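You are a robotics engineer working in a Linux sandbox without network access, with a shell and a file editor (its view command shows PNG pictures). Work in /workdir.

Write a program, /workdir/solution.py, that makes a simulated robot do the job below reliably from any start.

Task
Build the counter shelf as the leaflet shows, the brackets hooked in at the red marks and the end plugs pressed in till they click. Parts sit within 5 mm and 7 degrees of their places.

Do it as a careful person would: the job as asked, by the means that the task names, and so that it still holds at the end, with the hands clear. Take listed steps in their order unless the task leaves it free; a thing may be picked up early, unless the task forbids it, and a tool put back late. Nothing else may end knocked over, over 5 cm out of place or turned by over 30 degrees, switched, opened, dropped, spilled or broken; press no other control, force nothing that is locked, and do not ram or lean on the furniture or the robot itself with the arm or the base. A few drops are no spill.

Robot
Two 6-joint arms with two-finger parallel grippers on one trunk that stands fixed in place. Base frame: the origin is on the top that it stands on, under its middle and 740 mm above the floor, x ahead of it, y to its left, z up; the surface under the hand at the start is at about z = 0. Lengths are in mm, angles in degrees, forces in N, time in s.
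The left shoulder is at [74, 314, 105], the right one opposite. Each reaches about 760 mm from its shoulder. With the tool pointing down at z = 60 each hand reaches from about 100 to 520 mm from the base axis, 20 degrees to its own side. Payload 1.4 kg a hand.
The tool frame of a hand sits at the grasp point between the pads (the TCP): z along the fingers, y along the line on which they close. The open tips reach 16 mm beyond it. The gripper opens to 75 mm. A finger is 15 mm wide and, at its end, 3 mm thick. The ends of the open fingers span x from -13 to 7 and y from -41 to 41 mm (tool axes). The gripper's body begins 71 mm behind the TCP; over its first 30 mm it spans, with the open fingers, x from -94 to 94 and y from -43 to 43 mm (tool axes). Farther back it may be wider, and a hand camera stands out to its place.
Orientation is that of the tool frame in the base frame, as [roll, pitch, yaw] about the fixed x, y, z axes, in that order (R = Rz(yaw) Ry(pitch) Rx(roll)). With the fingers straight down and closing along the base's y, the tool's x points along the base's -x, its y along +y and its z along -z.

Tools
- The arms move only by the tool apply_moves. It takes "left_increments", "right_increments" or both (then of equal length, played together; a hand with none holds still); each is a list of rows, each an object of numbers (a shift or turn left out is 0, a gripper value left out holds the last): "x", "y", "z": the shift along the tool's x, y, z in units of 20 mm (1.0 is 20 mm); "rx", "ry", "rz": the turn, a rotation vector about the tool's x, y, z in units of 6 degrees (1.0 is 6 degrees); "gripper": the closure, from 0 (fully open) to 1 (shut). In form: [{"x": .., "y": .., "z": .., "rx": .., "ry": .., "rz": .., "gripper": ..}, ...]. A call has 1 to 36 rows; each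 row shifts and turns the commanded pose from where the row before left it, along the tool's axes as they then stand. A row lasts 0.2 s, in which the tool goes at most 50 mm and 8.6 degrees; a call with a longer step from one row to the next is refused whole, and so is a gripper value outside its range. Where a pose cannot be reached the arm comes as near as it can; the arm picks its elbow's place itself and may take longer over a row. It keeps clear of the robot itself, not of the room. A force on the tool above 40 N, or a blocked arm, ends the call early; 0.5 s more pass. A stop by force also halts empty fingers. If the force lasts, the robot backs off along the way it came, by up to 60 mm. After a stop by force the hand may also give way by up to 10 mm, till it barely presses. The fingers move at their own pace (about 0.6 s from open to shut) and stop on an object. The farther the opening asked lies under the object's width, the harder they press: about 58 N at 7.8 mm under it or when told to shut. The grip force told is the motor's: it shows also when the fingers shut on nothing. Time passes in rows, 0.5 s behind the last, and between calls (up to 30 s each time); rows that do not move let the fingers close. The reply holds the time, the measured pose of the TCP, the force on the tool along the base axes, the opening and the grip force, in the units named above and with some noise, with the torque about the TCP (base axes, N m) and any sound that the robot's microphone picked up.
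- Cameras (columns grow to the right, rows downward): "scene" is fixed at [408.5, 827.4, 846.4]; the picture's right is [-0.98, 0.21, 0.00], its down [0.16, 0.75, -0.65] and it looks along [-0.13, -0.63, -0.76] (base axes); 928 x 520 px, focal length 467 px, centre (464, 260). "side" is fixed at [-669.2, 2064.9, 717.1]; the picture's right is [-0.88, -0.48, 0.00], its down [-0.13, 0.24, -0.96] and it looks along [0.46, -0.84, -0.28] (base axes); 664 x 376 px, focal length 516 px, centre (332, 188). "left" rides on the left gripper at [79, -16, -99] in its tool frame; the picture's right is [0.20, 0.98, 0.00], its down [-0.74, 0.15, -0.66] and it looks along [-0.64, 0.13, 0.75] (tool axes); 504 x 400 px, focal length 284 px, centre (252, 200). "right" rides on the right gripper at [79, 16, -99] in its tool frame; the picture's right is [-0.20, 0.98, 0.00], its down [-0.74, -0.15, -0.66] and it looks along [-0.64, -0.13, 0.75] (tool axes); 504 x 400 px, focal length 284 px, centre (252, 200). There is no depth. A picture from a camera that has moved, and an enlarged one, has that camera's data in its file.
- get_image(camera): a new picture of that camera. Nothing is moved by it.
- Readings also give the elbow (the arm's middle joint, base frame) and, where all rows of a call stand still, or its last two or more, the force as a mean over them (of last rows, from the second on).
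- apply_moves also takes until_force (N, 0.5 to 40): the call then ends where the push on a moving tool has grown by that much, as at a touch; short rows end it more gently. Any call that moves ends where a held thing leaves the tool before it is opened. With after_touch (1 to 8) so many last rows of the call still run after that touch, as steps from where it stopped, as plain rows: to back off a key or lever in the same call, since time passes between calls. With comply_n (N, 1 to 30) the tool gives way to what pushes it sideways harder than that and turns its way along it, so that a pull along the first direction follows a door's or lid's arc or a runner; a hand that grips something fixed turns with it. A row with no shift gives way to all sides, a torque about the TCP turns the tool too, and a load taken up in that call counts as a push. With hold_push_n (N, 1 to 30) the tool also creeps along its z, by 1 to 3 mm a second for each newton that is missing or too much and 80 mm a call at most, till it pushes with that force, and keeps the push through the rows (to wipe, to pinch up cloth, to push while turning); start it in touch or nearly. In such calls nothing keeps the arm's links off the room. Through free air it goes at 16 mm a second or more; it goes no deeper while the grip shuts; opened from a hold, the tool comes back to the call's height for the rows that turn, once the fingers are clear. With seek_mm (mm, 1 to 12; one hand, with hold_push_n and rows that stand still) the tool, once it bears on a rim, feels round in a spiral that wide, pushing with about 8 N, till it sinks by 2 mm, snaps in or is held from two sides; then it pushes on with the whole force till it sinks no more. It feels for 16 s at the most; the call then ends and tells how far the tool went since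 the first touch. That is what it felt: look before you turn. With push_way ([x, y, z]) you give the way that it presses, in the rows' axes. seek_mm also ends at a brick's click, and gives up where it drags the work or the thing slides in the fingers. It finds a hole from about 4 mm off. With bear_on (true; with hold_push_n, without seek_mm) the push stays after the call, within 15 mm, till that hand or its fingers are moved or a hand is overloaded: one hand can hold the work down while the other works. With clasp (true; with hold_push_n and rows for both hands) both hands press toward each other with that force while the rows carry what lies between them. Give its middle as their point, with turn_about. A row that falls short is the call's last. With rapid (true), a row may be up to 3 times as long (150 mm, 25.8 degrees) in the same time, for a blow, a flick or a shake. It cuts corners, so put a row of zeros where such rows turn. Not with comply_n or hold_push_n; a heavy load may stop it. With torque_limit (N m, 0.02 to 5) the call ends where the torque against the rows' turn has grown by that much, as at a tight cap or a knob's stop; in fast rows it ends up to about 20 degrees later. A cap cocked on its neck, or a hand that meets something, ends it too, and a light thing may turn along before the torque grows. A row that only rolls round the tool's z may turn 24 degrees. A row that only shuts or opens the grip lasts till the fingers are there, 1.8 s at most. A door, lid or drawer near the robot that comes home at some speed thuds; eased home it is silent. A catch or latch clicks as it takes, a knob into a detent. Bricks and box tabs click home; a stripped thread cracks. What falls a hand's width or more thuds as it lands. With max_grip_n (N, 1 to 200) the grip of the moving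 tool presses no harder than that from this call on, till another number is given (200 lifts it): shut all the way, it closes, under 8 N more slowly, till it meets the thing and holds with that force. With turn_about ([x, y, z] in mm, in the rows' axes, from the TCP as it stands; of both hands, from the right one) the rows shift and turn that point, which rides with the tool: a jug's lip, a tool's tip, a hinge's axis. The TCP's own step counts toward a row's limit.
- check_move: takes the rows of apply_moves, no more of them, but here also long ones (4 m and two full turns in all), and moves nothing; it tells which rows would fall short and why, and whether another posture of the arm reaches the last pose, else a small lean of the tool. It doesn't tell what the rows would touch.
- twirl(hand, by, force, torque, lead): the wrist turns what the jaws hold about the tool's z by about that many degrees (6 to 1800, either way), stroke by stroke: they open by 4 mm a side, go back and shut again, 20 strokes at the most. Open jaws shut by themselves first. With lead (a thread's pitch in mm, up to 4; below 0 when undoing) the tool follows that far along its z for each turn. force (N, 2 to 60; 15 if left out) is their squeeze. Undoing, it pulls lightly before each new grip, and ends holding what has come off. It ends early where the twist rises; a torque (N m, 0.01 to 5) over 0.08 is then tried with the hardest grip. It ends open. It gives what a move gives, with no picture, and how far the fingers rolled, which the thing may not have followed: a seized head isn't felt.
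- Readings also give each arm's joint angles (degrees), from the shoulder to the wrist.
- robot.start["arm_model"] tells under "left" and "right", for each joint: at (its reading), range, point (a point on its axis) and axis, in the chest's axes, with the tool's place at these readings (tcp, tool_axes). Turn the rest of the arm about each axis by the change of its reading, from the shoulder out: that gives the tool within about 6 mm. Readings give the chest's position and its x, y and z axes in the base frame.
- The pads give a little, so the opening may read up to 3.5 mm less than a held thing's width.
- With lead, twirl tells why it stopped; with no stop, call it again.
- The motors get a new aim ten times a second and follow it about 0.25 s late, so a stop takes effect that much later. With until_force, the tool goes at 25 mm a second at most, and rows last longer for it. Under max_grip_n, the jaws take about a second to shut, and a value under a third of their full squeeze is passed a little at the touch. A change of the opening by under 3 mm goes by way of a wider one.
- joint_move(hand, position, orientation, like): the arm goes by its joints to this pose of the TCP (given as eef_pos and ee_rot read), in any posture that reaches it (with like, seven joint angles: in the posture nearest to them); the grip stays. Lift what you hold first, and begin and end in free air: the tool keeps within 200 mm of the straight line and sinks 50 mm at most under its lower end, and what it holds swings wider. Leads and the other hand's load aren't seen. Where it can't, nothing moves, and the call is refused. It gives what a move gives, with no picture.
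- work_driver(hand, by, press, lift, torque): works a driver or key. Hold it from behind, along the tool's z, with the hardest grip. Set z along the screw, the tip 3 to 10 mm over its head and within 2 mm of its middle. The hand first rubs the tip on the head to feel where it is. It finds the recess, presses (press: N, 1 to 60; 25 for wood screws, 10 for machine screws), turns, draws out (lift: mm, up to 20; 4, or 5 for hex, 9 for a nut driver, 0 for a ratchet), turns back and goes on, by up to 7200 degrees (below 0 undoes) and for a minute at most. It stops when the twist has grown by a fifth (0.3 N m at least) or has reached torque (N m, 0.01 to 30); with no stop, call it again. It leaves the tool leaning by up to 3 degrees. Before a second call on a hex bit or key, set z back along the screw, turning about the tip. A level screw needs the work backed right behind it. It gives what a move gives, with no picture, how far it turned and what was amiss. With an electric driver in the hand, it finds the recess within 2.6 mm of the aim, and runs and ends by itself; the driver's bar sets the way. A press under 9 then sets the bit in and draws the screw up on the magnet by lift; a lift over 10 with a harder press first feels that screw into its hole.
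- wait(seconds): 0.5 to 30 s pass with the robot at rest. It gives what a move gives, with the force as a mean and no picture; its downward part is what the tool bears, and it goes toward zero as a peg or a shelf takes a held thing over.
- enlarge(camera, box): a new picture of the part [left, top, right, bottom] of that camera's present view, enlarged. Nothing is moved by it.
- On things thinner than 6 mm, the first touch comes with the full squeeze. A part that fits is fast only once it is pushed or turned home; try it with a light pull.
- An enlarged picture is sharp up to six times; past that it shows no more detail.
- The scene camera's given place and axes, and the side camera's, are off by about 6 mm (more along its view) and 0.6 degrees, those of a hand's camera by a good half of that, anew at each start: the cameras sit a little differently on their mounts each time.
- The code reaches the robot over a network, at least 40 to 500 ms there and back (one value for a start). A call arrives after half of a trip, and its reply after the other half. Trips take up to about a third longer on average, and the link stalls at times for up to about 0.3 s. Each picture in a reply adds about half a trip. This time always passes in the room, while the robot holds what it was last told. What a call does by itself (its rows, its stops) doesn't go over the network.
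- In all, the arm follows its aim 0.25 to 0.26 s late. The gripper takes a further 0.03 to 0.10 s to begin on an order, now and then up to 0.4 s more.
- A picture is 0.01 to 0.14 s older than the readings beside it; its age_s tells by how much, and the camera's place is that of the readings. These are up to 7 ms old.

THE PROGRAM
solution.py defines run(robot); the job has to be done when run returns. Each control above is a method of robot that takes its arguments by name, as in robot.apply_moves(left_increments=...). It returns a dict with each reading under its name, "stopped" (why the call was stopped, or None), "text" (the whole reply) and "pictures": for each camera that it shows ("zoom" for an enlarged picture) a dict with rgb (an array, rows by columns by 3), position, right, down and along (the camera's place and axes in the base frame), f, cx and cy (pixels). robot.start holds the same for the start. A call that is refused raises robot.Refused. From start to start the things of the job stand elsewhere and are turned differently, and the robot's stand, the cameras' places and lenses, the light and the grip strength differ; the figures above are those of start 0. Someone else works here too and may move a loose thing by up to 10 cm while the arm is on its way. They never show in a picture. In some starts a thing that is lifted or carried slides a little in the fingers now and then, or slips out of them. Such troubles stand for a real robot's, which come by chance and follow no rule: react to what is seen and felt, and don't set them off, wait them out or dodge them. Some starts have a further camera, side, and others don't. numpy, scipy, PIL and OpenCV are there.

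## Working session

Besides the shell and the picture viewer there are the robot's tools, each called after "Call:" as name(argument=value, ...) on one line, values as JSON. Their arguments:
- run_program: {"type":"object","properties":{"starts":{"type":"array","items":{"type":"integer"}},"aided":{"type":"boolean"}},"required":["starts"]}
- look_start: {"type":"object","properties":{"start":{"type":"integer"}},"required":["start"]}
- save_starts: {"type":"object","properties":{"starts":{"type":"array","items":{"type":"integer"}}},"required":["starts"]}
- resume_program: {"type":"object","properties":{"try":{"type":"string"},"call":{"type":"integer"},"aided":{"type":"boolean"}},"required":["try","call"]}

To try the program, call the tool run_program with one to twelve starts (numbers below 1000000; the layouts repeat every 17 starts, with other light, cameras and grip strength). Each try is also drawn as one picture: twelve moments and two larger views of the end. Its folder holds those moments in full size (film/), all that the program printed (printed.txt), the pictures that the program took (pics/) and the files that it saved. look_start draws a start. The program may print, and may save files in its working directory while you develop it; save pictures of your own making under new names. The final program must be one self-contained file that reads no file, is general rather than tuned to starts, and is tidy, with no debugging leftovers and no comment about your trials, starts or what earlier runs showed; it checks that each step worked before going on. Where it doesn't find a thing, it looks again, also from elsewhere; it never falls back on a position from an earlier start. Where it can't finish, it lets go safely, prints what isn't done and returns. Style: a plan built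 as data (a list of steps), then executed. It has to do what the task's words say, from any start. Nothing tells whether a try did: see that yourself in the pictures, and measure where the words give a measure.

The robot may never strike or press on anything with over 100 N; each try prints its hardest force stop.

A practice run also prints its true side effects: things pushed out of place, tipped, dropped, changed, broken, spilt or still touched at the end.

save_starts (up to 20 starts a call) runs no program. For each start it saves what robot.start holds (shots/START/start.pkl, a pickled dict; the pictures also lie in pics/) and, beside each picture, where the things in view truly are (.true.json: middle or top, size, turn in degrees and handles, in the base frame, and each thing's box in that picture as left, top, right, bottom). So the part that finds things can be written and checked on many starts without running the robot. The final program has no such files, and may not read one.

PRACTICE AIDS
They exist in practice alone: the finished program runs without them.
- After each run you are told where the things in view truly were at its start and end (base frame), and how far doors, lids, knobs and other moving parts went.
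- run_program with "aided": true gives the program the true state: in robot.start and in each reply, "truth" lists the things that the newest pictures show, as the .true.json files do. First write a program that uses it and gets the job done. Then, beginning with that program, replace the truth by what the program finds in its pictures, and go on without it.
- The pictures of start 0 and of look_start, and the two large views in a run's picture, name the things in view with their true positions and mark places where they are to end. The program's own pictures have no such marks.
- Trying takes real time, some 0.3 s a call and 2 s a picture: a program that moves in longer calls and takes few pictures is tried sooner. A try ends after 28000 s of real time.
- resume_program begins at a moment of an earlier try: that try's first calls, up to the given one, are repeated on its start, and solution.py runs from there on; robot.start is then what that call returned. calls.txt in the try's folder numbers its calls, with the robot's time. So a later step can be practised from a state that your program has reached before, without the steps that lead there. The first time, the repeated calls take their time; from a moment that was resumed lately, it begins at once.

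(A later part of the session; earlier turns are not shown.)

```bash
cd /workdir; cat src/g_xsurvey.py
```

```text
# ---------------------------------------------------------------------------
# Finding things: many placings of a shape are tried against several pictures
# ---------------------------------------------------------------------------

# count: how many there are; reach: the mm by which a first guess may be off; tries: how many guesses that takes;
# proof: the share of its edges that must show; probes: points of it that are grey; zone: for the large things, the
# least and the most of x, y and yaw
Stock = collections.namedtuple("Stock", "count reach tries proof probes zone", defaults=[None, None])
STOCK = {"left tray": Stock(1, 12, 12000, 0.45, grid(0, (-140, 140), 8), ((230, 100, -125), (500, 700, -55))),
         "right tray": Stock(1, 12, 12000, 0.45, grid(0, (-140, 140), 8), ((230, -650, -125), (500, -50, -55))),
         "plinth": Stock(1, 9, 25000, 0.48, grid((-SOCKET_X, SOCKET_X), SOCKET_Y, 45), ((120, -220, 0), (400, 320, 360))),
         "upright": Stock(2, 8, 30000, 0.55), "board": Stock(2, 10, 30000, 0.55), "rail": Stock(2, 8, 10000, 0.55),
         "bracket": Stock(4, 7, 30000, 0.56), "plug": Stock(2, 4, 40000, 0.64)}
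TRAYS = ("left tray", "right tray")


def holders(kind, tray):
    """Where a tray's holders would keep the parts of a kind."""
    s = 1 if tray == "left tray" else -1
    return {"upright": [shift(78 * s, -140, 28) @ turn(x=-90)],
            "board": [pose((-83 * s, 0, 56), rot(120 * unit((-1, s, -s))))],
            "rail": [shift(-25 * s, 20, 18) @ turn(z=90)],
            "bracket": [shift(25 * s, y, 56) for y in (-20, 135)]}.get(kind, [])


@functools.cache
def loaded(tray):
    """The shape of a tray with the two large parts in it."""
    pieces, marks = [piece for piece in SHAPES[tray].pieces if piece[0][:, 2].max() < 16], []
    for kind in ("upright", "board"):
        (T,) = holders(kind, tray)
        pieces += [(apply(T, corners), *rest) for corners, *rest in SHAPES[kind].pieces]
        marks += [(apply(T, outline), T[:3, :3] @ normal, colour) for outline, normal, colour in SHAPES[kind].marks if colour]
    return Shape(pieces, marks)


@functools.cache
def rests(kind):
    """The poses in which a part can lie on a level surface, its middle over the origin."""
    shape, found = SHAPES[kind], [np.eye(4)] * (kind != "board")
    hull, middle = ConvexHull(shape.corners), shape.skin.mean(0)
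    for plane in np.unique(hull.equations.round(3), axis=0):
        foot = middle - (plane[:3] @ middle + plane[3] + 0.2) * plane[:3]
        if (hull.equations[:, :3] @ foot + hull.equations[:, 3]).max() < 0 and norm(foot - middle) < 30:
            if all(T[2, :3] @ plane[:3] > -0.99 for T in found):
                found.append(inv(frame((0, 0, 0), -plane[:3], (0.3, 1, 0.2))))
    return [shift(*-apply(T, shape.centre)[:2], -apply(T, shape.corners)[:, 2].min()) @ T for T in found]


def spun(T, twists, centre):
    """Poses turned about a point of theirs and shifted."""
    R, pivot = Rotation.from_rotvec(np.radians(twists[:, 3:])).as_matrix(), T[:, :3, :3] @ centre + T[:, :3, 3]
    result = T.copy()
    result[:, :3, :3] = R @ T[:, :3, :3]
    result[:, :3, 3] = pivot + twists[:, :3] - result[:, :3, :3] @ centre
    return result


class Shot:
    """A view that is kept, with the robot as it stood in it."""

    STEP = 4

    def __init__(self, view, robot):
        self.view, self.shadows = view, {}
        self.robot = [Body(b.name, b.shape, inv(view.camera.pose) @ b.pose, view.camera) for b in robot]
        columns, rows = np.meshgrid(*(np.arange(0, n, self.STEP) + self.STEP / 2 - 0.5 for n in view.size))
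        self.rays = np.dstack([(np.dstack([columns, rows]) - view.centre) / view.f, np.ones(rows.shape)])

    def shadow(self, body):
        """The depth at which a body stands in each part of the picture."""
        C, depth = self.view.camera.pose, np.full(self.rays.shape[:2], 3000, np.float32)
        for corners, planes in zip((p[0] for p in body.shape.pieces), solids([body])):
            pixels, depths = self.view.project(apply(body.pose, corners))
            if depths.max() > 1:
                (left, top), (right, bottom) = np.clip([pixels.min(0) / self.STEP, pixels.max(0) / self.STEP + 1], 0, 999).astype(int)
                rays, part = self.rays[top:bottom, left:right], depth[top:bottom, left:right]
                own = planes @ C
                slope = np.tensordot(own[:, :3], rays, (1, 2)) + 1e-9
                at = -own[:, 3, None, None] / slope
                enters, leaves = np.where(slope < 0, at, -np.inf).max(0), np.where(slope > 0, at, np.inf).min(0)
                part[:] = np.where((enters < leaves) & (enters > 0), np.minimum(part, enters), part)
        return depth

    def screen(self, things):
        """Takes note of what is known to stand in the picture."""
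        self.shadows = {b: self.shadows[b] if b in self.shadows else self.shadow(b) for b in self.robot + things}
        self.depth = np.min(list(self.shadows.values()), 0)

    def locate(self, p, slack):
        """For points in the camera's frame (3 x ...): their places in the picture's maps, and which of them show."""
        view, z = self.view, np.maximum(p[2], 1)
        u, v = ((p[k] * (view.f / z) + np.float32(view.centre[k] + 0.5)).astype(np.int32) for k in (0, 1))
        shown = (u >= 2) & (u < view.size[0] - 2) & (v >= 2) & (v < view.size[1] - 2)
        shown &= z < self.depth.ravel().take(v // self.STEP * self.depth.shape[1] + u // self.STEP, mode="clip") + slack
        return v * view.size[0] + u, shown

    def tint(self, points, colour):
        """How well points agree with a colour, and which of them show."""
        at, shown = self.locate(apply(inv(self.view.camera.pose), points).T, 6)
        return self.view.colour[colour].ravel().take(at, mode="clip") / 255, shown

    def rate(self, shape, T, count, reach):
        """For each pose of a shape: how much of it shows, and how much of that lies on edges and has its colour."""
        view, f4 = self.view, np.float32
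        M = (inv(view.camera.pose) @ T).astype(f4)
        R, t = M[:, :3, :3].transpose(1, 0, 2), M[:, :3, 3].T[:, :, None]
        eye = -(R * t).sum(0)
        long = np.nonzero(shape.length > min(8, 1.5 * reach))[0]
        k = long[np.linspace(0, len(long) - 1, count).astype(int)]
        p, way = R @ shape.point[k].T.astype(f4) + t, R @ shape.way[k].T.astype(f4)
        front1, front2 = (eye @ n[k].T.astype(f4) > (n * shape.point)[k].sum(1).astype(f4) for n in (shape.n1, shape.n2))
        du, dv = (way[j] - p[j] / p[2] * way[2] for j in (0, 1))
        layer = (np.arctan2(du, -dv) * f4(BINS / np.pi) + f4(BINS + 0.5)).astype(np.int32) % BINS
        at, shown = self.locate(p, 3 + reach)
        scale = view.f / np.maximum(M[:, 2, 3:], 60)
        weight = np.where(front1 & front2, f4(0.45), front1 | front2) * shown * np.minimum(np.hypot(du, dv), 1)
        distance = view.distance.ravel().take(layer * view.size.prod() + at, mode="clip") / (3 + 2 * reach * scale)
        near = (weight / (1 + distance * distance)).sum(1)
        k = slice(count // 2)
        at, shown = self.locate(R @ shape.skin[k].T.astype(f4) + t, 3 + reach)
        shown &= eye @ shape.skin_normal[k].T.astype(f4) > (shape.skin_normal * shape.skin)[k].sum(1).astype(f4)
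        tint = shown * np.where(shape.skin_colour[k] == RED, f4(3), f4(1))
        hue = (view.colour.ravel().take(shape.skin_colour[k] * view.size.prod() + at, mode="clip") * tint).sum(1) / 255
        worth = np.minimum(scale[:, 0] * shape.radius / 25, 1) / count
        return worth * weight.sum(1), worth * near * (0.25 + 0.75 * (hue + 0.7) / (tint.sum(1) + 1))


def rating(shots, shape, T, count, reach):
    """By how much poses of a shape agree with the shots, beyond chance."""
    shown, agreed = np.zeros((2, len(T)))
    middles = T[:, :3, :3] @ shape.centre + T[:, :3, 3]
    for shot in shots:
        pixels, depth = shot.view.project(middles)
        index = np.nonzero(shot.view.shows(pixels, -0.5 * shape.radius * shot.view.f / np.maximum(depth, 100)[:, None]))[0]
        for part in np.array_split(index, 1 + len(index) * count // 100000) if len(index) else ():
            more = shot.rate(shape, T[part], count, reach)
            shown[part], agreed[part] = shown[part] + more[0], agreed[part] + more[1]
    return (agreed - (0.2 + 0.014 * reach) * shown) / (shown + 0.4) ** 0.7


def distinct(shape, T, scores, apart, count, crowd):
    """The best poses that differ by some mm, with no more than a crowd of them in one spot."""
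    order = np.argsort(-scores)[:12000]
    ends = np.vstack([shape.centre, shape.centre + np.diag(np.ptp(shape.corners, axis=0)) / 2])
    marks = (T[order, :3, :3] @ ends.T + T[order, :3, 3:]).transpose(2, 1, 0).astype(np.float32)
    room, kept = np.full(len(order), crowd), []
    while (room > 0).any() and len(kept) < count:
        kept.append((room > 0).argmax())
        away = abs(marks - marks[:, :, kept[-1], None]).max(1)
        room -= (away[0] < 12 + 0.2 * shape.radius) + crowd * (away.max(0) <= apart)
    return order[kept]


def search(shots, shape, T, reach, merit, wobble):
    """The best placings of a shape and their scores. The most promising of many poses climb, from coarse to fine."""
    points, count, size = 36, 260, np.ptp(shape.corners, axis=0)
    T = T[distinct(shape, T, rating(shots, shape, T, points, reach), reach, count, 14)]
    while reach > 0.8:
        spread = 0.55 * reach * np.r_[1, 1, wobble, np.degrees(np.r_[wobble, wobble, 1] / shape.radius)]
        twists = spread * RANDOM.standard_normal((len(T), 7000 // count, 6))
        twists[:, :6], points, reach = 0, min(points + 12, 110), 0.75 * reach
        twists[:, 1:6, :3] = RANDOM.normal(0, 0.12 * size.max(), (len(T), 5, 1)) * T[:, None, :3, size.argmax()]
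        tries = spun(np.repeat(T, twists.shape[1], 0), twists.reshape(-1, 6), shape.centre)
        best = np.argsort(-rating(shots, shape, tries, points, reach).reshape(len(T), -1))[:, :4]
        mean = spun(T, np.take_along_axis(twists, best[..., None], 1).mean(1), shape.centre)
        T = np.stack([mean, tries[best[:, 0] + twists.shape[1] * np.arange(len(T))]], 1).reshape(-1, 4, 4)
        scores = rating(shots, shape, T, points, reach) + merit(T, reach)
        better = scores.reshape(-1, 2).argmax(1) + np.arange(0, len(T), 2)
        count = max(50, int(0.7 * count))
        best = better[distinct(shape, T[better], scores[better], reach, count, max(5, count // 16))]
        T, scores = T[best], scores[best]
        leaders = distinct(shape, T, scores, 1, 6, 1)
        if reach > 1.5 and wobble > 0.3:
            turns = [(0, 0, 0, 0, 0, angle) for angle in (90, 180) for _ in leaders]
            T = np.vstack([T, spun(np.tile(T[leaders], (2, 1, 1)), np.array(turns, float), shape.centre)])
    return T[leaders], scores[leaders]


class Survey:
    """Looks around with all cameras till every thing is found; lost ones are sought first where they last were."""

    def __init__(self, world, lost=()):
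        self.world, self.lost, self.shots, self.hunches = world, lost, [], []
        self.points = grid(range(60, 631, 30), range(-720, 781, 30), 20)
        self.covered, self.round = np.zeros(len(self.points)), 0

    def missing(self):
        return [kind for kind, stock in STOCK.items() if len(self.world.find(kind)) < stock.count]

    def likelihood(self, points):
        """How likely it is that something missing lies at each of some points."""
        def around(middle, x, y):
            return np.exp(-0.5 * (((points - middle)[:, :2] / (x, y)) ** 2).sum(1))

        zones = [np.array(STOCK[kind].zone)[:, :2] for kind in self.missing() if STOCK[kind].zone]
        value = sum(2 * around((*zone.mean(0), 0), *np.ptp(zone, axis=0) / 3.5) for zone in zones)
        value += sum(around(b.middle - (40, 0, 0), 160, 130) for b in self.world.things if b.name in TRAYS) * (0.1 if self.lost else 1)
        return 0.01 + value + sum(3 * around(b.middle, 90, 90) for b in self.lost)

    def worth(self):
        """What a look at each point of the table is worth now."""
        worth = self.likelihood(self.points) * (0.02 + np.exp(-1.5 * self.covered))
        for middle in self.hunches:
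            worth[norm(self.points - middle).argmin()] += 0.25 * worth.sum()
        return worth

    def shoot(self, eye, spot=None, width=None):
        world = self.world
        view = world.view(eye, spot, width)
        for body in [b for b in world.things if b.name not in FIXTURES and b.parent is None]:
            world.belief.loosen(body, (0.35, 0.15))
        world.digest(eye, view)
        if eye is not world:
            view.camera = Body(eye.name, parent=eye.camera)
            world.belief.loosen(view.camera, (0.1, 0.02))
            world.belief.attach(view.camera, None)
        self.covered += view.sight(self.points, screens(world.scenery(eye)))
        self.shots.append(Shot(view, [b for b in world.scenery(eye) if b not in world.things]))
        alike = [shot for shot in self.shots if (shot.view.camera is world.camera) == (eye is world)]
        if len(alike) > (4 if eye is world else 10):
            self.discard(alike[0])

    def discard(self, shot):
        self.shots.remove(shot)
        if shot.view.camera is not self.world.camera:
            self.world.belief.forget(shot.view.camera)

    def look_from_afar(self):
        """Enlarges the part of the scene camera's view that is worth most."""
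        world, points = self.world, self.points
        worth = self.worth() * (world.lens.sight(points, screens(world.scenery(world))) > 0)
        spot = max(points[np.argsort(-worth)[:200:4]], key=lambda point: worth @ (norm(points - point) < 220))
        self.shoot(world, spot, 400)

    def look_from_near(self):
        """Brings the camera of a free hand to where it is worth most."""
        worth = self.worth()
        choices = [c for arm in self.world.arms if not arm.held for c in self.world.lookouts(arm, self.points, worth)]
        for _, arm, q in sorted(choices, key=lambda choice: -choice[0]):
            if self.world.send_to(arm, [q]):
                self.shoot(arm)
                for middle in [m for m in self.hunches if arm.lens.sight(m[None], screens(arm.fingers))[0]][:2]:
                    self.shoot(arm, middle, 170)
                return

    def verdict(self, body):
        """How well the shots bear a thing out, how many do, and how many should."""
        outlines = [Outline(shot.view, body, screens(self.world.things + shot.robot)) for shot in self.shots]
        outlines = [o for o in outlines if o.weight.sum() > 2]
        for outline in outlines:
            outline.collect(5)
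        good, all_ = ({tuple(o.view.camera.pose[:3, 3] // 30) for o in outlines if support([o]) > least} for least in (0.45, -1))
        return support(outlines), len(good), len(all_)

    def weed(self):
        """Forgets the loose things that are no longer where they were."""
        for body in [b for b in self.world.things if b.parent is None and not self.world.is_built(b)]:
            share, good, shown = self.verdict(body)
            if share < 0.25 and shown > 1 and not good:
                note("weeded", body.name, body.middle, share, shown)
                self.world.remove(body)

    def levels(self, points):
        """The height of the surface that bears a thing at each of some points."""
        heights = np.zeros(len(points))
        for body in self.world.things:
            corners = apply(body.pose, body.shape.pieces[0][0])
            if np.ptp(corners[:, 2]) < 25 and body.shape.radius > 150 and body.name != "upright":
                top = corners[:, 2].max()
                inside = body.shape.depth(apply(inv(body.pose), points * (1, 1, 0) + (0, 0, top - 4))) < 0
                heights[inside & ((top < 25) | (RANDOM.random(len(points)) < 0.4))] = top
        return heights

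    def tinted(self, points, colour):
        """How far the shots agree that points have a colour."""
        tint = shown = 0
        for shot in self.shots:
            value, shows = shot.tint(points, colour)
            tint, shown = tint + value * shows, shown + shows
        return (tint + 0.1) / (shown + 0.5)

    def guesses(self, kind):
        """Poses in which a thing may lie, drawn where the shots show its colour."""
        stock, shape, poses = STOCK[kind], SHAPES[kind], np.array(rests(kind))
        for shot in self.shots:
            shot.screen(self.world.things)
        count = (3 if kind != "plinth" else 12) * stock.tries
        if stock.zone:
            places, rest = RANDOM.uniform(*stock.zone, (count, 3)), np.zeros(count, int)
            yaws, places[:, 2] = places[:, 2].copy(), 0
            spin = Rotation.from_euler("z", yaws[:, None], degrees=True)
            odds = np.prod([self.tinted(places + spin.apply(probe), GREY) ** 2 for probe in stock.probes], 0)
        else:
            odds = self.likelihood(self.points) ** 0.5 * (self.covered > 0)
            places = self.points[RANDOM.choice(len(odds), count, p=odds / odds.sum())] + RANDOM.uniform(-15, 15, (count, 3))
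            yaws, places[:, 2] = RANDOM.uniform(0, 360, count), self.levels(places)
            rest = RANDOM.integers(len(poses), size=count) * ((kind != "plug") | (RANDOM.random(count) < 0.4))
            odds = self.tinted(places + (poses[:, :3, :3] @ shape.centre + poses[:, :3, 3])[rest], shape.skin_colour[0]) ** 5
        k = np.argsort(RANDOM.exponential(size=count) / odds)[:stock.tries]
        T = spun(poses[rest[k]], np.column_stack([places[k], np.zeros((len(k), 2)), yaws[k]]), shape.centre)
        return np.vstack([T] + [[b.pose @ H] for b in self.world.things if b.name in TRAYS for H in holders(kind, b.name)])

    def bear_out(self, bodies, shots):
        for shot in shots:
            self.world.belief.fit(shot.view, bodies, self.world.things + shot.robot, tries=1500, count=2)

    def face_up(self, rail):
        """Turns a rail over if its pegs show on the other side of the bar."""
        over = rail.pose @ shift(z=20) @ turn(x=180)
        bar, votes = solids([rail])[:1], []
        for T in (rail.pose, over):
            pegs, vote = apply(T, grid((-PEG_X, PEG_X), (-1, 1), (-3, -5))), 0
            for shot in self.shots:
                eye, (tint, shown) = shot.view.camera.pose[:3, 3], shot.tint(pegs, GREEN)
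                apart = ~hidden(eye, 2 * pegs - eye, (bar - (0, 0, 0, 1.5), np.array([[*rail.middle, 130]])))
                vote += (tint - 0.4) @ (shown & apart)
            votes.append(vote + 0.5 * T[2, 2])
        note("pegs", np.array(votes))
        if votes[1] > votes[0]:
            rail.pose = over

    def find_tray(self, kind):
        """Looks for a loaded tray in the newest shot, whose camera may still be well off."""
        world, shot = self.world, self.shots[-1]
        wobble = 0.1 if shot.view.camera is world.camera else 0.6
        found = search([shot], loaded(kind), self.guesses(kind), STOCK[kind].reach, lambda T, reach: 0, wobble)
        for T, score in list(zip(*found))[:2]:
            start = world.belief.snapshot()
            bodies = [world.add(kind, level(*T[:2, 3], 0, heading(T)), (15, 15, 0.3, 0.1, 0.1, 2.5))]
            for part in ("upright", "board"):
                bodies.append(world.add(part, holders(part, kind)[0], (1, 0.4), bodies[0]))
            self.bear_out(bodies, self.shots[::-1])
            verdicts = [self.verdict(b) for b in bodies]
            note("tray", kind, bodies[0].middle, heading(T), score, np.array(verdicts))
            if all(good for _, good, _ in verdicts[1:]) and np.mean([v[0] for v in verdicts]) > 0.5:
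                for body in bodies[1:]:
                    world.belief.attach(body, None)
                return
            for body in bodies:
                world.remove(body)
            world.belief.restore(start)

    def find_leaflet(self):
        """It stands between the trays, just before the wall."""
        world = self.world
        x, y, _ = np.mean([b.middle for b in world.things if b.name in TRAYS], 0)
        leaflet = world.add("leaflet", level(x + 130, y, 0, -90), (8, 8, 0.3, 0.1, 0.1, 1.5))
        self.bear_out([leaflet], self.shots)
        note("leaflet", leaflet.middle, heading(leaflet.pose))
        world.furnish(leaflet.middle[0] + 120)

    def find(self, kind):
        """Adds the things of a kind that two shots bear out; a doubtful one is kept as a hunch."""
        world, stock, shape = self.world, STOCK[kind], SHAPES[kind]
        earlier = np.reshape([b.pose for b in self.lost if b.name == kind], (-1, 4, 4))
        bulk = np.vstack([shell(shape), 0.55 * shell(shape) + np.r_[0.45 * shape.centre, 0]])

        def merit(T, reach):
            """A thing rests on something, and lies in nothing."""
            room = clearance(bulk, T, solids([world.table, *world.things]), 10.0)
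            there = (abs(T[:, None] - earlier)[:, :, :3].max(3).max(2) < 4).any(1)
            return np.where(there, 0, -0.03 * np.maximum(0, abs(room) - 1 - 0.5 * reach))

        found = search(self.shots, shape, np.vstack([self.guesses(kind), earlier]), stock.reach, merit, 0.1 if stock.zone else 0.6)
        hunch = None
        for T, score in zip(*found):
            if kind not in self.missing() or score < 0.14 or merit(T[None], 4)[0] < 0:
                continue
            start = world.belief.snapshot()
            body = world.add(kind, level(*T[:2, 3], 0, heading(T)) if stock.zone else T, (3, 3, 0.3, 0.1, 0.1, 1) if stock.zone else (1.5, 2))
            self.bear_out([body], self.shots)
            if kind == "rail":
                self.face_up(body)
            share, good, shown = self.verdict(body)
            note("try", kind, body.middle, body.pose[2, :3], heading(body.pose), score, share, good, shown)
            if share < stock.proof * (1 - 0.015 * self.round) or good < 2:
                hunch = body.middle if hunch is None and share > 0.4 else hunch
                world.remove(body)
                world.belief.restore(start)
        self.hunches += [hunch] * (hunch is not None and kind in self.missing())

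    def complete(self, rounds=10):
        """Gives whether all things are found."""
        world = self.world
        try:
            for self.round in range(rounds):
                for look in (self.look_from_afar, self.look_from_near):
                    look()
                    for kind in TRAYS if not world.find("leaflet") else ():
                        if kind in self.missing():
                            self.find_tray(kind)
                if not world.find("leaflet") and not set(TRAYS) & set(self.missing()):
                    self.find_leaflet()
                if self.round >= (1 if self.lost else 2) and world.find("leaflet"):
                    self.weed()
                    self.hunches = []
                    for kind in self.missing():
                        self.find(kind)
                    if not self.missing():
                        break
        finally:
            for shot in list(self.shots):
                self.discard(shot)
            world.belief.cov[:len(world.first_doubt), :len(world.first_doubt)] += 0.02 * world.first_doubt
        return not self.missing()
```

```bash
cd /workdir; cat src/i_skills.py src/j_plinth.py
```

```text
# ---------------------------------------------------------------------------
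# Handling the parts
# ---------------------------------------------------------------------------

def note(*words):
    pass


def park(arm):
    if arm.sweep(arm.q, arm.rest) > 40:
        arm.go(arm.rest)


def approach(arm, T):
    """Moves coarsely to near a pose; the other arm makes way if it must."""
    goal = arm.posture(arm.stand_off(T))
    if not arm.other.shut and arm.room(goal, solids(arm.other.bodies), load=arm.load(), enough=70)[0] < 65:
        park(arm.other)
        goal = arm.posture(arm.stand_off(T))
    try:
        arm.go(goal)
    except Failed:
        if arm.other.shut or arm.other.sweep(arm.other.q, arm.other.rest) < 40:
            raise
        park(arm.other)
        arm.go(goal)


def reach_for(arm, part, grasp):
    """Brings the open fingers round a part, by sight."""
    world = arm.world
    arm.set_gap(grasp.width + SPARE)
    approach(arm, part.pose @ grasp.pose @ shift(z=-BACK))
    world.unsettle(part, 2)
    for attempt in range(3):
        if part not in world.look(arm, [part]):
            raise Lost(part)
        miss = difference(part.pose @ grasp.pose @ shift(z=8 - BACK), arm.hand.pose)
        note("pre", miss)
        if attempt and norm(miss[:3]) < 5:
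            break
        arm.hover(part.pose @ grasp.pose @ shift(z=8 - BACK), pace=4)
    for attempt in range(3):
        miss = arm.hover(part.pose @ grasp.pose)
        note("at", miss)
        if norm(miss[:3]) < 2.2 + 0.5 * attempt:
            break


def shut_on(arm, part, grasp):
    if grasp.rough:
        arm.set_gap(grasp.width + 8)
        arm.glide(shift(z=-2) @ part.pose @ grasp.pose, push=(0, 0, -1), strength=2, fade=6)
    arm.set_gap(0)
    note("gap", arm.gap, grasp.width)
    if not -4 - 3 * grasp.rough < arm.gap - grasp.width < 2.5 + 8 * grasp.rough:
        arm.set_gap(grasp.width + SPARE)
        let_go(arm)
        raise Lost(part)


def grip(arm, part, grasp):
    """Takes hold of a part. It then lies flat between the pads, about where it was."""
    belief = arm.world.belief
    shut_on(arm, part, grasp)
    off = inv(part.pose @ grasp.pose) @ arm.hand.pose
    belief.attach(part, arm.hand)
    part.local = inv(grasp.pose @ shift(off[0, 3], 0, off[2, 3]) @ turn(y=rotvec(off)[1]))
    belief.loosen(part, (3, 2, 3, 6, 4, 5) if grasp.rough else (1.5, 0.2, 1.5, 0.3, 1.5, 0.3), arm.hand.pose, keep=0)
    arm.held, arm.rough = part, bool(grasp.rough)


def let_go(arm):
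    arm.held = None
    if arm.shut:
        arm.set_gap(arm.gap + SPARE)
    note("back", arm.glide(arm.hand.pose @ shift(z=-BACK), pace=4, strength=2, fade=4))


def check_hold(arm):
    """Sees how the part lies in the fingers now."""
    if arm.empty():
        raise Lost(arm.held)
    arm.world.unsettle(arm.held, 3)
    before = arm.held.local
    arm.world.look(arm, [arm.held])
    note("slid", difference(inv(before), inv(arm.held.local)))


def pick(arm, part, grasp):
    reach_for(arm, part, grasp)
    grip(arm, part, grasp)
    note("lift", arm.glide(shift(z=LIFT) @ arm.hand.pose, pace=4, strength=2.2, fade=4))
    check_hold(arm)


def put_down(arm, T):
    part, belief = arm.held, arm.world.belief
    approach(arm, shift(z=15) @ T @ inv(part.local))
    check_hold(arm)
    arm.hover(shift(z=10) @ T @ inv(part.local))
    note("down", arm.glide(shift(z=-2) @ T @ inv(part.local), push=(0, 0, -1), pace=2))
    belief.attach(part, None)
    part.pose = shift(*part.pose[:2, 3] - T[:2, 3]) @ T
    belief.loosen(part, (3, 3, 0.5, 0.5, 0.5, 3), upright_axes(part), keep=0)
    let_go(arm)
    arm.world.look(arm, [part])


def set_aside(arm):
    """Lays the part in a hand on a free spot of the table, as flat as the hand allows."""
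    part, world, count = arm.held, arm.world, 4000
    lying = np.array(rests(part.name))[RANDOM.integers(part.name != "plug" and part.name != "board", len(rests(part.name)), count)]
    askew = RANDOM.standard_normal((count, 2)) * RANDOM.choice((0, 10, 40), (count, 1))
    x, y, yaw = RANDOM.uniform((130, -560, 0), (480, 560, 360), (count, 3)).T
    places = spun(spun(lying, np.column_stack([x, y, 0 * x, askew, 0 * x]), part.centre), np.outer(yaw, np.eye(6)[5]), part.centre)
    places[:, 2, 3] = -(places[:, 2, :3] @ part.shape.corners.T).min(1)
    room = clearance(shell(part.shape), places, solids([world.room] + [b for b in world.things if b is not part]), 40.0)
    holds = Grasp(places @ inv(part.local), np.full(count, arm.gap), None, None)
    easy = ease(arm, holds, lift_stations(np.eye(4)), world.blockers(arm, arm.other.bodies)) * (room > 15)
    if not easy.any():
        raise Failed(f"no room to put the {part.name} down")
    put_down(arm, places[np.where(easy > 0, 0.3 * easy + room / 80 - norm(askew) / 20, -99).argmax()])


def hand_over(leg, part):
    taker, giver = leg.arm, leg.arm.other
    approach(giver, leg.at @ inv(part.local))
    check_hold(giver)
    note("offer", giver.hover(leg.at @ inv(part.local), pace=5, fade=6))
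    reach_for(taker, part, leg.grasp)
    grip(taker, part, leg.grasp)
    giver.held = None
    taker.world.play({arm: arm.aim(arm.q)[None] for arm in (taker, giver)}, rapid=True)
    let_go(giver)
    check_hold(taker)
    park(giver)


def take(leg, part):
    """Does one leg of a journey. Gives whether the part then lies in the hand as planned."""
    note("leg", leg.arm.name, leg.grasp.pose[:3, 3], leg.grasp.pose[:3, 2], leg.grasp.pose[:3, 0], leg.grasp.width, leg.grasp.firmness)
    if leg.rests:
        put_down(leg.arm.world.holder(part), leg.at)
    if leg.at is not None and not leg.rests:
        hand_over(leg, part)
    elif not leg.arm.held:
        pick(leg.arm, part, leg.grasp)
    off = difference(inv(part.local), leg.grasp.pose)
    return norm(off[:3]) < 5 and norm(off[3:]) < 4


def site(step, supports):
    """Where a step's part belongs, from the parts that bear it."""
    T = supports[0].pose
    if len(supports) == 2:
        U = supports[1].pose
        up = T[:3, 2] + U[:3, 2]
        along = unit(U[:3, 3] - T[:3, 3])
        T = frame((T[:3, 3] + U[:3, 3]) / 2, up - (up @ along) * along, np.cross(up, along))
    return T @ shift(*step.offset)


def bearer(supports):
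    """The part that a fitted one goes along with."""
    return supports[0].chain()[0 if len(supports) == 1 else -1]


def is_seated(part, place):
    spec = PARTS[part.name]
    points = np.vstack([spec.keys, part.centre])
    return any(abs(apply(inv(place @ turn(z=angle)) @ part.pose, points) - points).max() < 4.8 for angle in spec.turns)


class Fitting:
    """Puts the part in a hand into its place, watched by all cameras that see it."""

    def __init__(self, arm, step, supports, place):
        self.arm, self.world, self.part, self.step, self.supports = arm, arm.world, arm.held, step, supports
        self.spec, self.turn = PARTS[step.kind], turn(z=180 * ((inv(site(step, supports)) @ place)[0, 0] < 0))
        self.eyes = [arm, arm.world]

    def goal(self, stage):
        return site(self.step, self.supports) @ self.turn @ shift(*self.spec.way[stage][0]) if stage is not None \
            else site(self.step, self.supports) @ self.turn

    def tool(self, stage):
        return self.goal(stage) @ inv(self.part.local)

    def miss(self, stage):
        """How far the key points are from a stage of the way, along the part's axes."""
        return abs(apply(inv(self.goal(stage)) @ self.part.pose, self.spec.keys) - self.spec.keys).max(0)

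    def spots(self):
        return apply(self.goal(None), self.step.spots)

    def look(self):
        bodies = [self.part, *self.supports]
        return [b for eye in self.eyes for b in self.world.look(eye, bodies, self.spots())]

    def doubt(self):
        """How unsure the key points are, each against the nearest part that is to bear it."""
        keys = self.spec.keys
        nearest = np.argmin([norm(apply(self.part.pose, keys) - b.middle) for b in self.supports], 0)
        return np.max([self.world.belief.spreads(self.part, self.supports[k], keys[nearest == k]) for k in set(nearest)], 0)

    def call_watcher(self):
        """Brings the other hand's camera to where it sees most."""
        arm, watcher, world = self.arm, self.arm.other, self.world
        ghosts = [b for k in range(len(self.spec.way)) for b in arm.ghost(arm.posture(self.tool(k)))] if arm.held else []
        ghosts += arm.ghost(arm.posture(self.tool(None) @ shift(z=-BACK)), 75) if arm.held else []
        if world.send_to(watcher, world.vantages(watcher, self.spots(), [self.part, *self.supports], ghosts)):
            self.eyes = [watcher, arm, world]
        note("watcher", watcher in self.eyes)

    def line_up(self, offset):
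        for attempt in range(7):
            self.arm.hover(self.goal(0) @ shift(*offset) @ inv(self.part.local), fade=10 if attempt < 3 else 16)
            if attempt < 2 or attempt % 2:
                self.look()
            miss = abs(apply(inv(self.goal(0) @ shift(*offset)) @ self.part.pose, self.spec.keys) - self.spec.keys).max(0)
            note("miss", miss, "doubt", self.doubt())
            if (miss < np.array(self.spec.slack) * (1 + 0.1 * attempt)).all():
                return

    def back_out(self, stage):
        for back in range(stage - 1, -1, -1):
            self.arm.glide(self.tool(back), pace=2, strength=2.3, fade=5)

    def push_in(self):
        """Follows the way. Where it is held up, it comes back out and gives False."""
        for stage, (_, push, near) in list(enumerate(self.spec.way))[1:]:
            with contextlib.suppress(Failed):
                self.arm.glide(self.tool(stage), push=self.goal(None)[:3, :3] @ push, pace=2, strength=2.3, fade=7)
            if self.arm.empty():
                raise Lost(self.part)
            self.world.unsettle(self.part, 1)
            self.look()
            note("stage", stage, self.miss(stage), self.arm.force)
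            if self.miss(stage).max() > near and not self.world.clicked:
                self.back_out(stage)
                return False
        return True

    def release(self):
        """Lets go, and gives whether the part stays in its place."""
        world, part = self.world, self.part
        world.belief.attach(part, bearer(self.supports))
        part.pose = blend(part.pose, self.goal(None), 0.5)
        let_go(self.arm)
        for again in (False, True):
            if again:
                self.call_watcher()
            world.belief.loosen(part, (1 + again, (1 + again) * 60 / (40 + part.shape.radius)), keep=0)
            seen = self.look()
            note("final", self.miss(None), difference(part.pose, self.goal(None)), part in seen)
            if part in seen and is_seated(part, self.goal(None)):
                return True
        world.belief.attach(part, None)
        if part not in seen:
            raise Lost(part)
        return False

    def press(self):
        """Presses on the part's top with shut fingers, ever harder till it has clicked."""
        arm, world, up = self.arm, self.world, self.goal(None)[:3, 2]
        arm.set_gap(0)
        arm.shut = False
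        tip = min(grid((-6, 6), 0, 15), key=lambda point: arm.hand.pose[:3, :3] @ point @ up)
        T = shift(*apply(self.part.pose, (0, 0, 14)) - apply(arm.hand.pose, tip)) @ arm.hand.pose
        arm.hover(shift(*9 * up) @ T)
        arm.glide(shift(*-2 * up) @ T, push=-2 * up, pace=2, strength=2, fade=4)
        q, sideways = arm.q, np.zeros(3)
        for force in (6, 10, 14, 18, 22, 26):
            if force < 15 or not world.clicked:
                world.play({arm: np.linspace(joints(arm.command), arm.aim(q, -force * up - sideways) + arm.bias, 5)[1:]}, rapid=True)
                sideways += 0.5 * ((arm.force @ up) * up - arm.force)
                note("press", force, arm.force, world.clicked)
        world.play({arm: np.linspace(joints(arm.command), arm.aim(q), 8)[1:]}, rapid=True)
        arm.glide(shift(*9 * up) @ T @ shift(z=-20), pace=4, strength=2, fade=4)
        return world.clicked

    def run(self):
        arm, world, part = self.arm, self.world, self.part
        world.clicked = False
        approach(arm, self.tool(0))
        check_hold(arm)
        for attempt in range(5):
            for body in self.supports + [part] * (attempt > 0):
                world.unsettle(body, 0.7 + min(attempt, 2))
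            self.look()
            note("first", self.miss(0), "doubt", self.doubt())
            if attempt or (self.doubt() > 0.4 * np.array(self.spec.slack)).any():
                self.call_watcher()
                self.look()
            self.line_up(RANDOM.standard_normal(3) * np.minimum(self.spec.slack, 1.5) * 0.25 * max(0, attempt - 1))
            if self.push_in():
                grasp = Grasp(inv(part.local), arm.gap + 0.5, 1, False)
                if self.release():
                    return
                reach_for(arm, part, grasp)
                grip(arm, part, grasp)
                self.back_out(len(self.spec.way))
        raise Failed(f"the {self.step.name} doesn't go in")
# ---------------------------------------------------------------------------
# The plinth: both hands carry it by its sockets to where the arms can build on it
# ---------------------------------------------------------------------------

class Carriage:
    """Plans on a lattice of the plinth's places (x, y, z, yaw), and carries it."""

    AXES = (np.arange(140, 331, 6), np.arange(-192, 229, 12), np.array([0, 30, 50, 74]), np.arange(-180, 180, 7.5))

    def __init__(self, world, plinth):
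        self.world, self.plinth, self.places = world, plinth, grid(*self.AXES)
        self.holds = some(grasps("plinth"), grasps("plinth").pose[:, 2, 2] < -0.8)
        self.room = self.clearances().ravel()
        nodes = np.arange(len(self.places)).reshape([len(axis) for axis in self.AXES])
        toll = 1 + (self.places[:, 2] / 35) ** 3 + 0.2 * np.maximum(0, 14 - self.room) ** 2 + 300 * np.maximum(0, 4 - self.room)
        raised = nodes[:, :, 1:]
        steps = [(raised[:-1], raised[1:], 6), (raised[:, :-1], raised[:, 1:], 12), (nodes[:, :, :-1], raised, 20),
                 (raised, np.roll(raised, 1, 3), 20)]
        a, b, length = np.hstack([[a.ravel(), b.ravel(), np.full(a.size, length)] for a, b, length in steps])
        self.graph = coo_matrix((length * (toll[a] + toll[b]), (a, b)), shape=(nodes.size, nodes.size)).tocsr()
        self.goal = (self.strain(self.places) + 12 * np.maximum(0, 10 - self.room)).argmin()

    def clearances(self):
        """How far the plinth stays from other things, all over the lattice."""
        xs, ys, zs, yaws = self.AXES
        others = [self.world.room, *(b for b in self.world.things if b is not self.plinth), *(arm.links[0] for arm in self.world.arms)]
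        cells = grid(range(-60, 541, 3), range(-405, 442, 3), 0, 1).astype(np.float32)
        underside = grid(np.linspace(-170, 170, 24), np.linspace(-85, 85, 12), 0)
        pieces = [p for p in solids(others).astype(np.float32) if (p @ cells[::23].T).max(0).min() < 60]
        room = np.empty([len(axis) for axis in self.AXES], np.float32)
        for k, z in enumerate(zs):
            cells[:, 2] = z + 1
            distance = functools.reduce(np.minimum, ((planes @ cells.T).max(0) for planes in pieces))
            for j, yaw in enumerate(yaws):
                u, v = ((grid(xs, ys)[:, None] + apply(turn(z=yaw), underside)[:, :2] + (61.5, 406.5)) // 3).astype(int).T
                room[:, :, k, j] = distance.reshape(201, -1)[u, v].min(0).reshape(len(xs), -1)
        return room

    def now(self):
        return np.r_[self.plinth.pose[:2, 3], 0, heading(self.plinth.pose)]

    def strain(self, places):
        """How far places are from the one that suits the arms best: facing the robot, well ahead, near its middle."""
        trays = np.mean([b.middle for b in self.world.things if "tray" in b.name], 0)
        x, y, z, yaw = np.transpose(places)
        return abs(x - min(trays[0] - 63, 325)) + 0.25 * abs(y - trays[1] + np.clip(trays[1], -45, 45)) + 3 * abs(wrap(yaw + 90)) + 99 * z

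    def path(self, nodes):
        """The plinth's poses from where it stands along nodes of the lattice, smoothed."""
        places = np.vstack([self.now(), self.now() + (0, 0, 25, 0), self.places[nodes[1:]]])
        places[:, 3] = np.unwrap(places[:, 3], period=360)
        places = np.repeat(places, 2, 0)
        for _ in range(3):
            places[1:-1] = (places[:-2] + places[1:-1] + places[2:]) / 3
        return np.array([level(*p) for p in places])

    def pairs(self, poses):
        """For the left hand's holds against the right one's: how well the two serve in all these poses."""
        left, right = arms = self.world.arms
        holds, stations = self.holds, [(T, 0, 0) for T in poses[1:-1]] + grip_stations(poses[0]) + grip_stations(poses[-1]) * (len(poses) > 1)
        easy = [ease(arm, holds, stations, self.world.blockers(arm, [self.plinth, *arm.other.bodies])) for arm in arms]
        value = np.outer(*easy) * (np.outer(holds.pose[:, 0, 3], holds.pose[:, 0, 3]) < 0)
        for T in poses:
            p, q = (arm.posture(T @ holds.pose) for arm in arms)
            for j in np.nonzero(value.any(0))[0]:
                i, ghost = np.nonzero(value[:, j])[0], right.ghost(q[j], 55)
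                value[i, j] *= left.apart(p[i], ghost, 55) > 15
        return value

    def stops(self):
        """Places where the hands can change sockets: {node: (carries still needed from there, pairs of holds)}."""
        places, found = self.places, {self.goal: (0, self.pairs([level(*self.places[self.goal])]))}
        nodes = np.nonzero((places[:, 2] == 0) & (self.room > 4) & (places[:, 3] % 15 == 0) & (self.to_turn(places) > 25))[0]
        nodes = nodes[np.argsort(0.03 * abs(places[nodes, 1]) - np.minimum(self.room[nodes], 11))]
        nodes = nodes[np.unique(np.c_[places[nodes, 3], (places[nodes, 1] + 45) // 90], axis=0, return_index=True)[1]]
        for node in sorted(nodes, key=lambda n: self.to_turn(places[n])):
            if self.to_turn(places[node]) < self.to_turn(self.now()) - 20:
                pairs = self.pairs([level(*places[node])])
                further = [n for k, (n, other) in found.items() if (pairs * other).any() and abs(wrap(places[k, 3] - places[node, 3])) < 110]
                found[node] = (1 + min(further, default=9), pairs)
        return found

    def to_turn(self, places):
        return abs(wrap(places[..., 3] - self.places[self.goal, 3]))

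    def plan(self):
        """The next carry, as a path and a grasp for each arm: to the goal, or else to a stop on the way round."""
        start, here = self.now(), self.pairs([self.plinth.pose])
        away = self.places - start
        turned = abs(wrap(away[:, 3]))
        costs, previous = dijkstra(self.graph, False, norm(np.c_[away[:, :3], 3 * turned]).argmin(), True)

        def ends():
            yield self.goal
            yield from sorted((node for node, (count, pairs) in self.stops.items() if count < 9 and (here * pairs).any()
                               and 0 < self.to_turn(self.places[node]) < self.to_turn(start) - 15),
                              key=lambda node: costs[node] + 2500 * self.stops[node][0] + 150 * max(0, 11 - self.room[node]))

        for end in (node for node in ends() if turned[node] < 120):
            nodes = [end]
            while previous[nodes[0]] >= 0:
                nodes.insert(0, previous[nodes[0]])
            path = self.path(nodes)
            value = self.pairs(path[np.linspace(0, len(path) - 1, 4 + len(path) // 8).astype(int)])
            if value.any():
                return path, {arm: some(self.holds, k) for arm, k in zip(self.world.arms, np.unravel_index(best_of(3 * value.ravel(), 1)[0], value.shape))}
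        raise Failed("no way to carry the plinth")

    def stands_well(self):
        return self.strain(self.now()) < self.strain(self.places[self.goal]) + 22

    @staticmethod
    def between(holds):
        """The place on the table under the plinth as the hands hold it."""
        now, own = np.array([(complex(*arm.hand.pose[:2, 3]), complex(*grasp.pose[:2, 3])) for arm, grasp in holds.items()]).T
        angle = np.angle((now[0] - now[1]) / (own[0] - own[1]))
        middle = now.mean() - own.mean() * np.exp(1j * angle)
        return level(middle.real, middle.imag, 0, np.degrees(angle))

    def steer(self, T, holds, landing):
        self.world.play({arm: arm.line(T @ grasp.pose, -arm.carrying * landing, strength=2, fade=6) for arm, grasp in holds.items()}, rapid=True)
        for arm, grasp in holds.items():
            note("carry", difference(arm.hand.pose, T @ grasp.pose), arm.force)
            arm.learn(T @ grasp.pose, 0 if landing else 0.7)

    def carry(self, path, holds):
        world, plinth = self.world, self.plinth
        for arm, grasp in holds.items():
            reach_for(arm, plinth, grasp)
            shut_on(arm, plinth, grasp)
        for arm in holds:
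            arm.carrying = np.array([0, 0, PARTS["plinth"].weight / 2])
        try:
            world.play({arm: arm.led([arm.aim(q, arm.carrying) for q in arm.posture(path[path[:, 2, 3] > 14] @ grasp.pose)]) for arm, grasp in holds.items()})
            for _ in range(2):
                self.steer(shift(z=16) @ path[-1], holds, False)
            self.steer(shift(z=-2) @ path[-1], holds, True)
        except Failed:
            self.steer(shift(z=-2) @ self.between(holds), holds, True)
        finally:
            for arm in holds:
                arm.carrying = np.zeros(3)
            plinth.pose = self.between(holds)
            world.belief.loosen(plinth, (4, 4, 1, 0.3, 0.3, 1.5), upright_axes(plinth), keep=0)
        for arm in holds:
            let_go(arm)
        for arm in holds:
            world.look(arm, [plinth])
        for arm in holds:
            park(arm)


def set_plinth(world, step, built):
    """Carries the plinth till it faces the robot and stands where the arms reach all of the shelf."""
    (plinth,) = world.find("plinth")
    carriage = Carriage(world, plinth)
    for _ in range(3):
        note("plinth", carriage.now(), "goal", carriage.places[carriage.goal])
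        if carriage.stands_well():
            built[step.name] = plinth
            return
        path, holds = carriage.plan()
        note("carry to", path[-1][:2, 3], heading(path[-1]), "z", path[:, 2, 3].max(), *[(g.pose[0, 3].round().item(), g.pose[:3, 2].round(1).tolist(), g.width.item()) for g in holds.values()])
        carriage.carry(path, holds)
```

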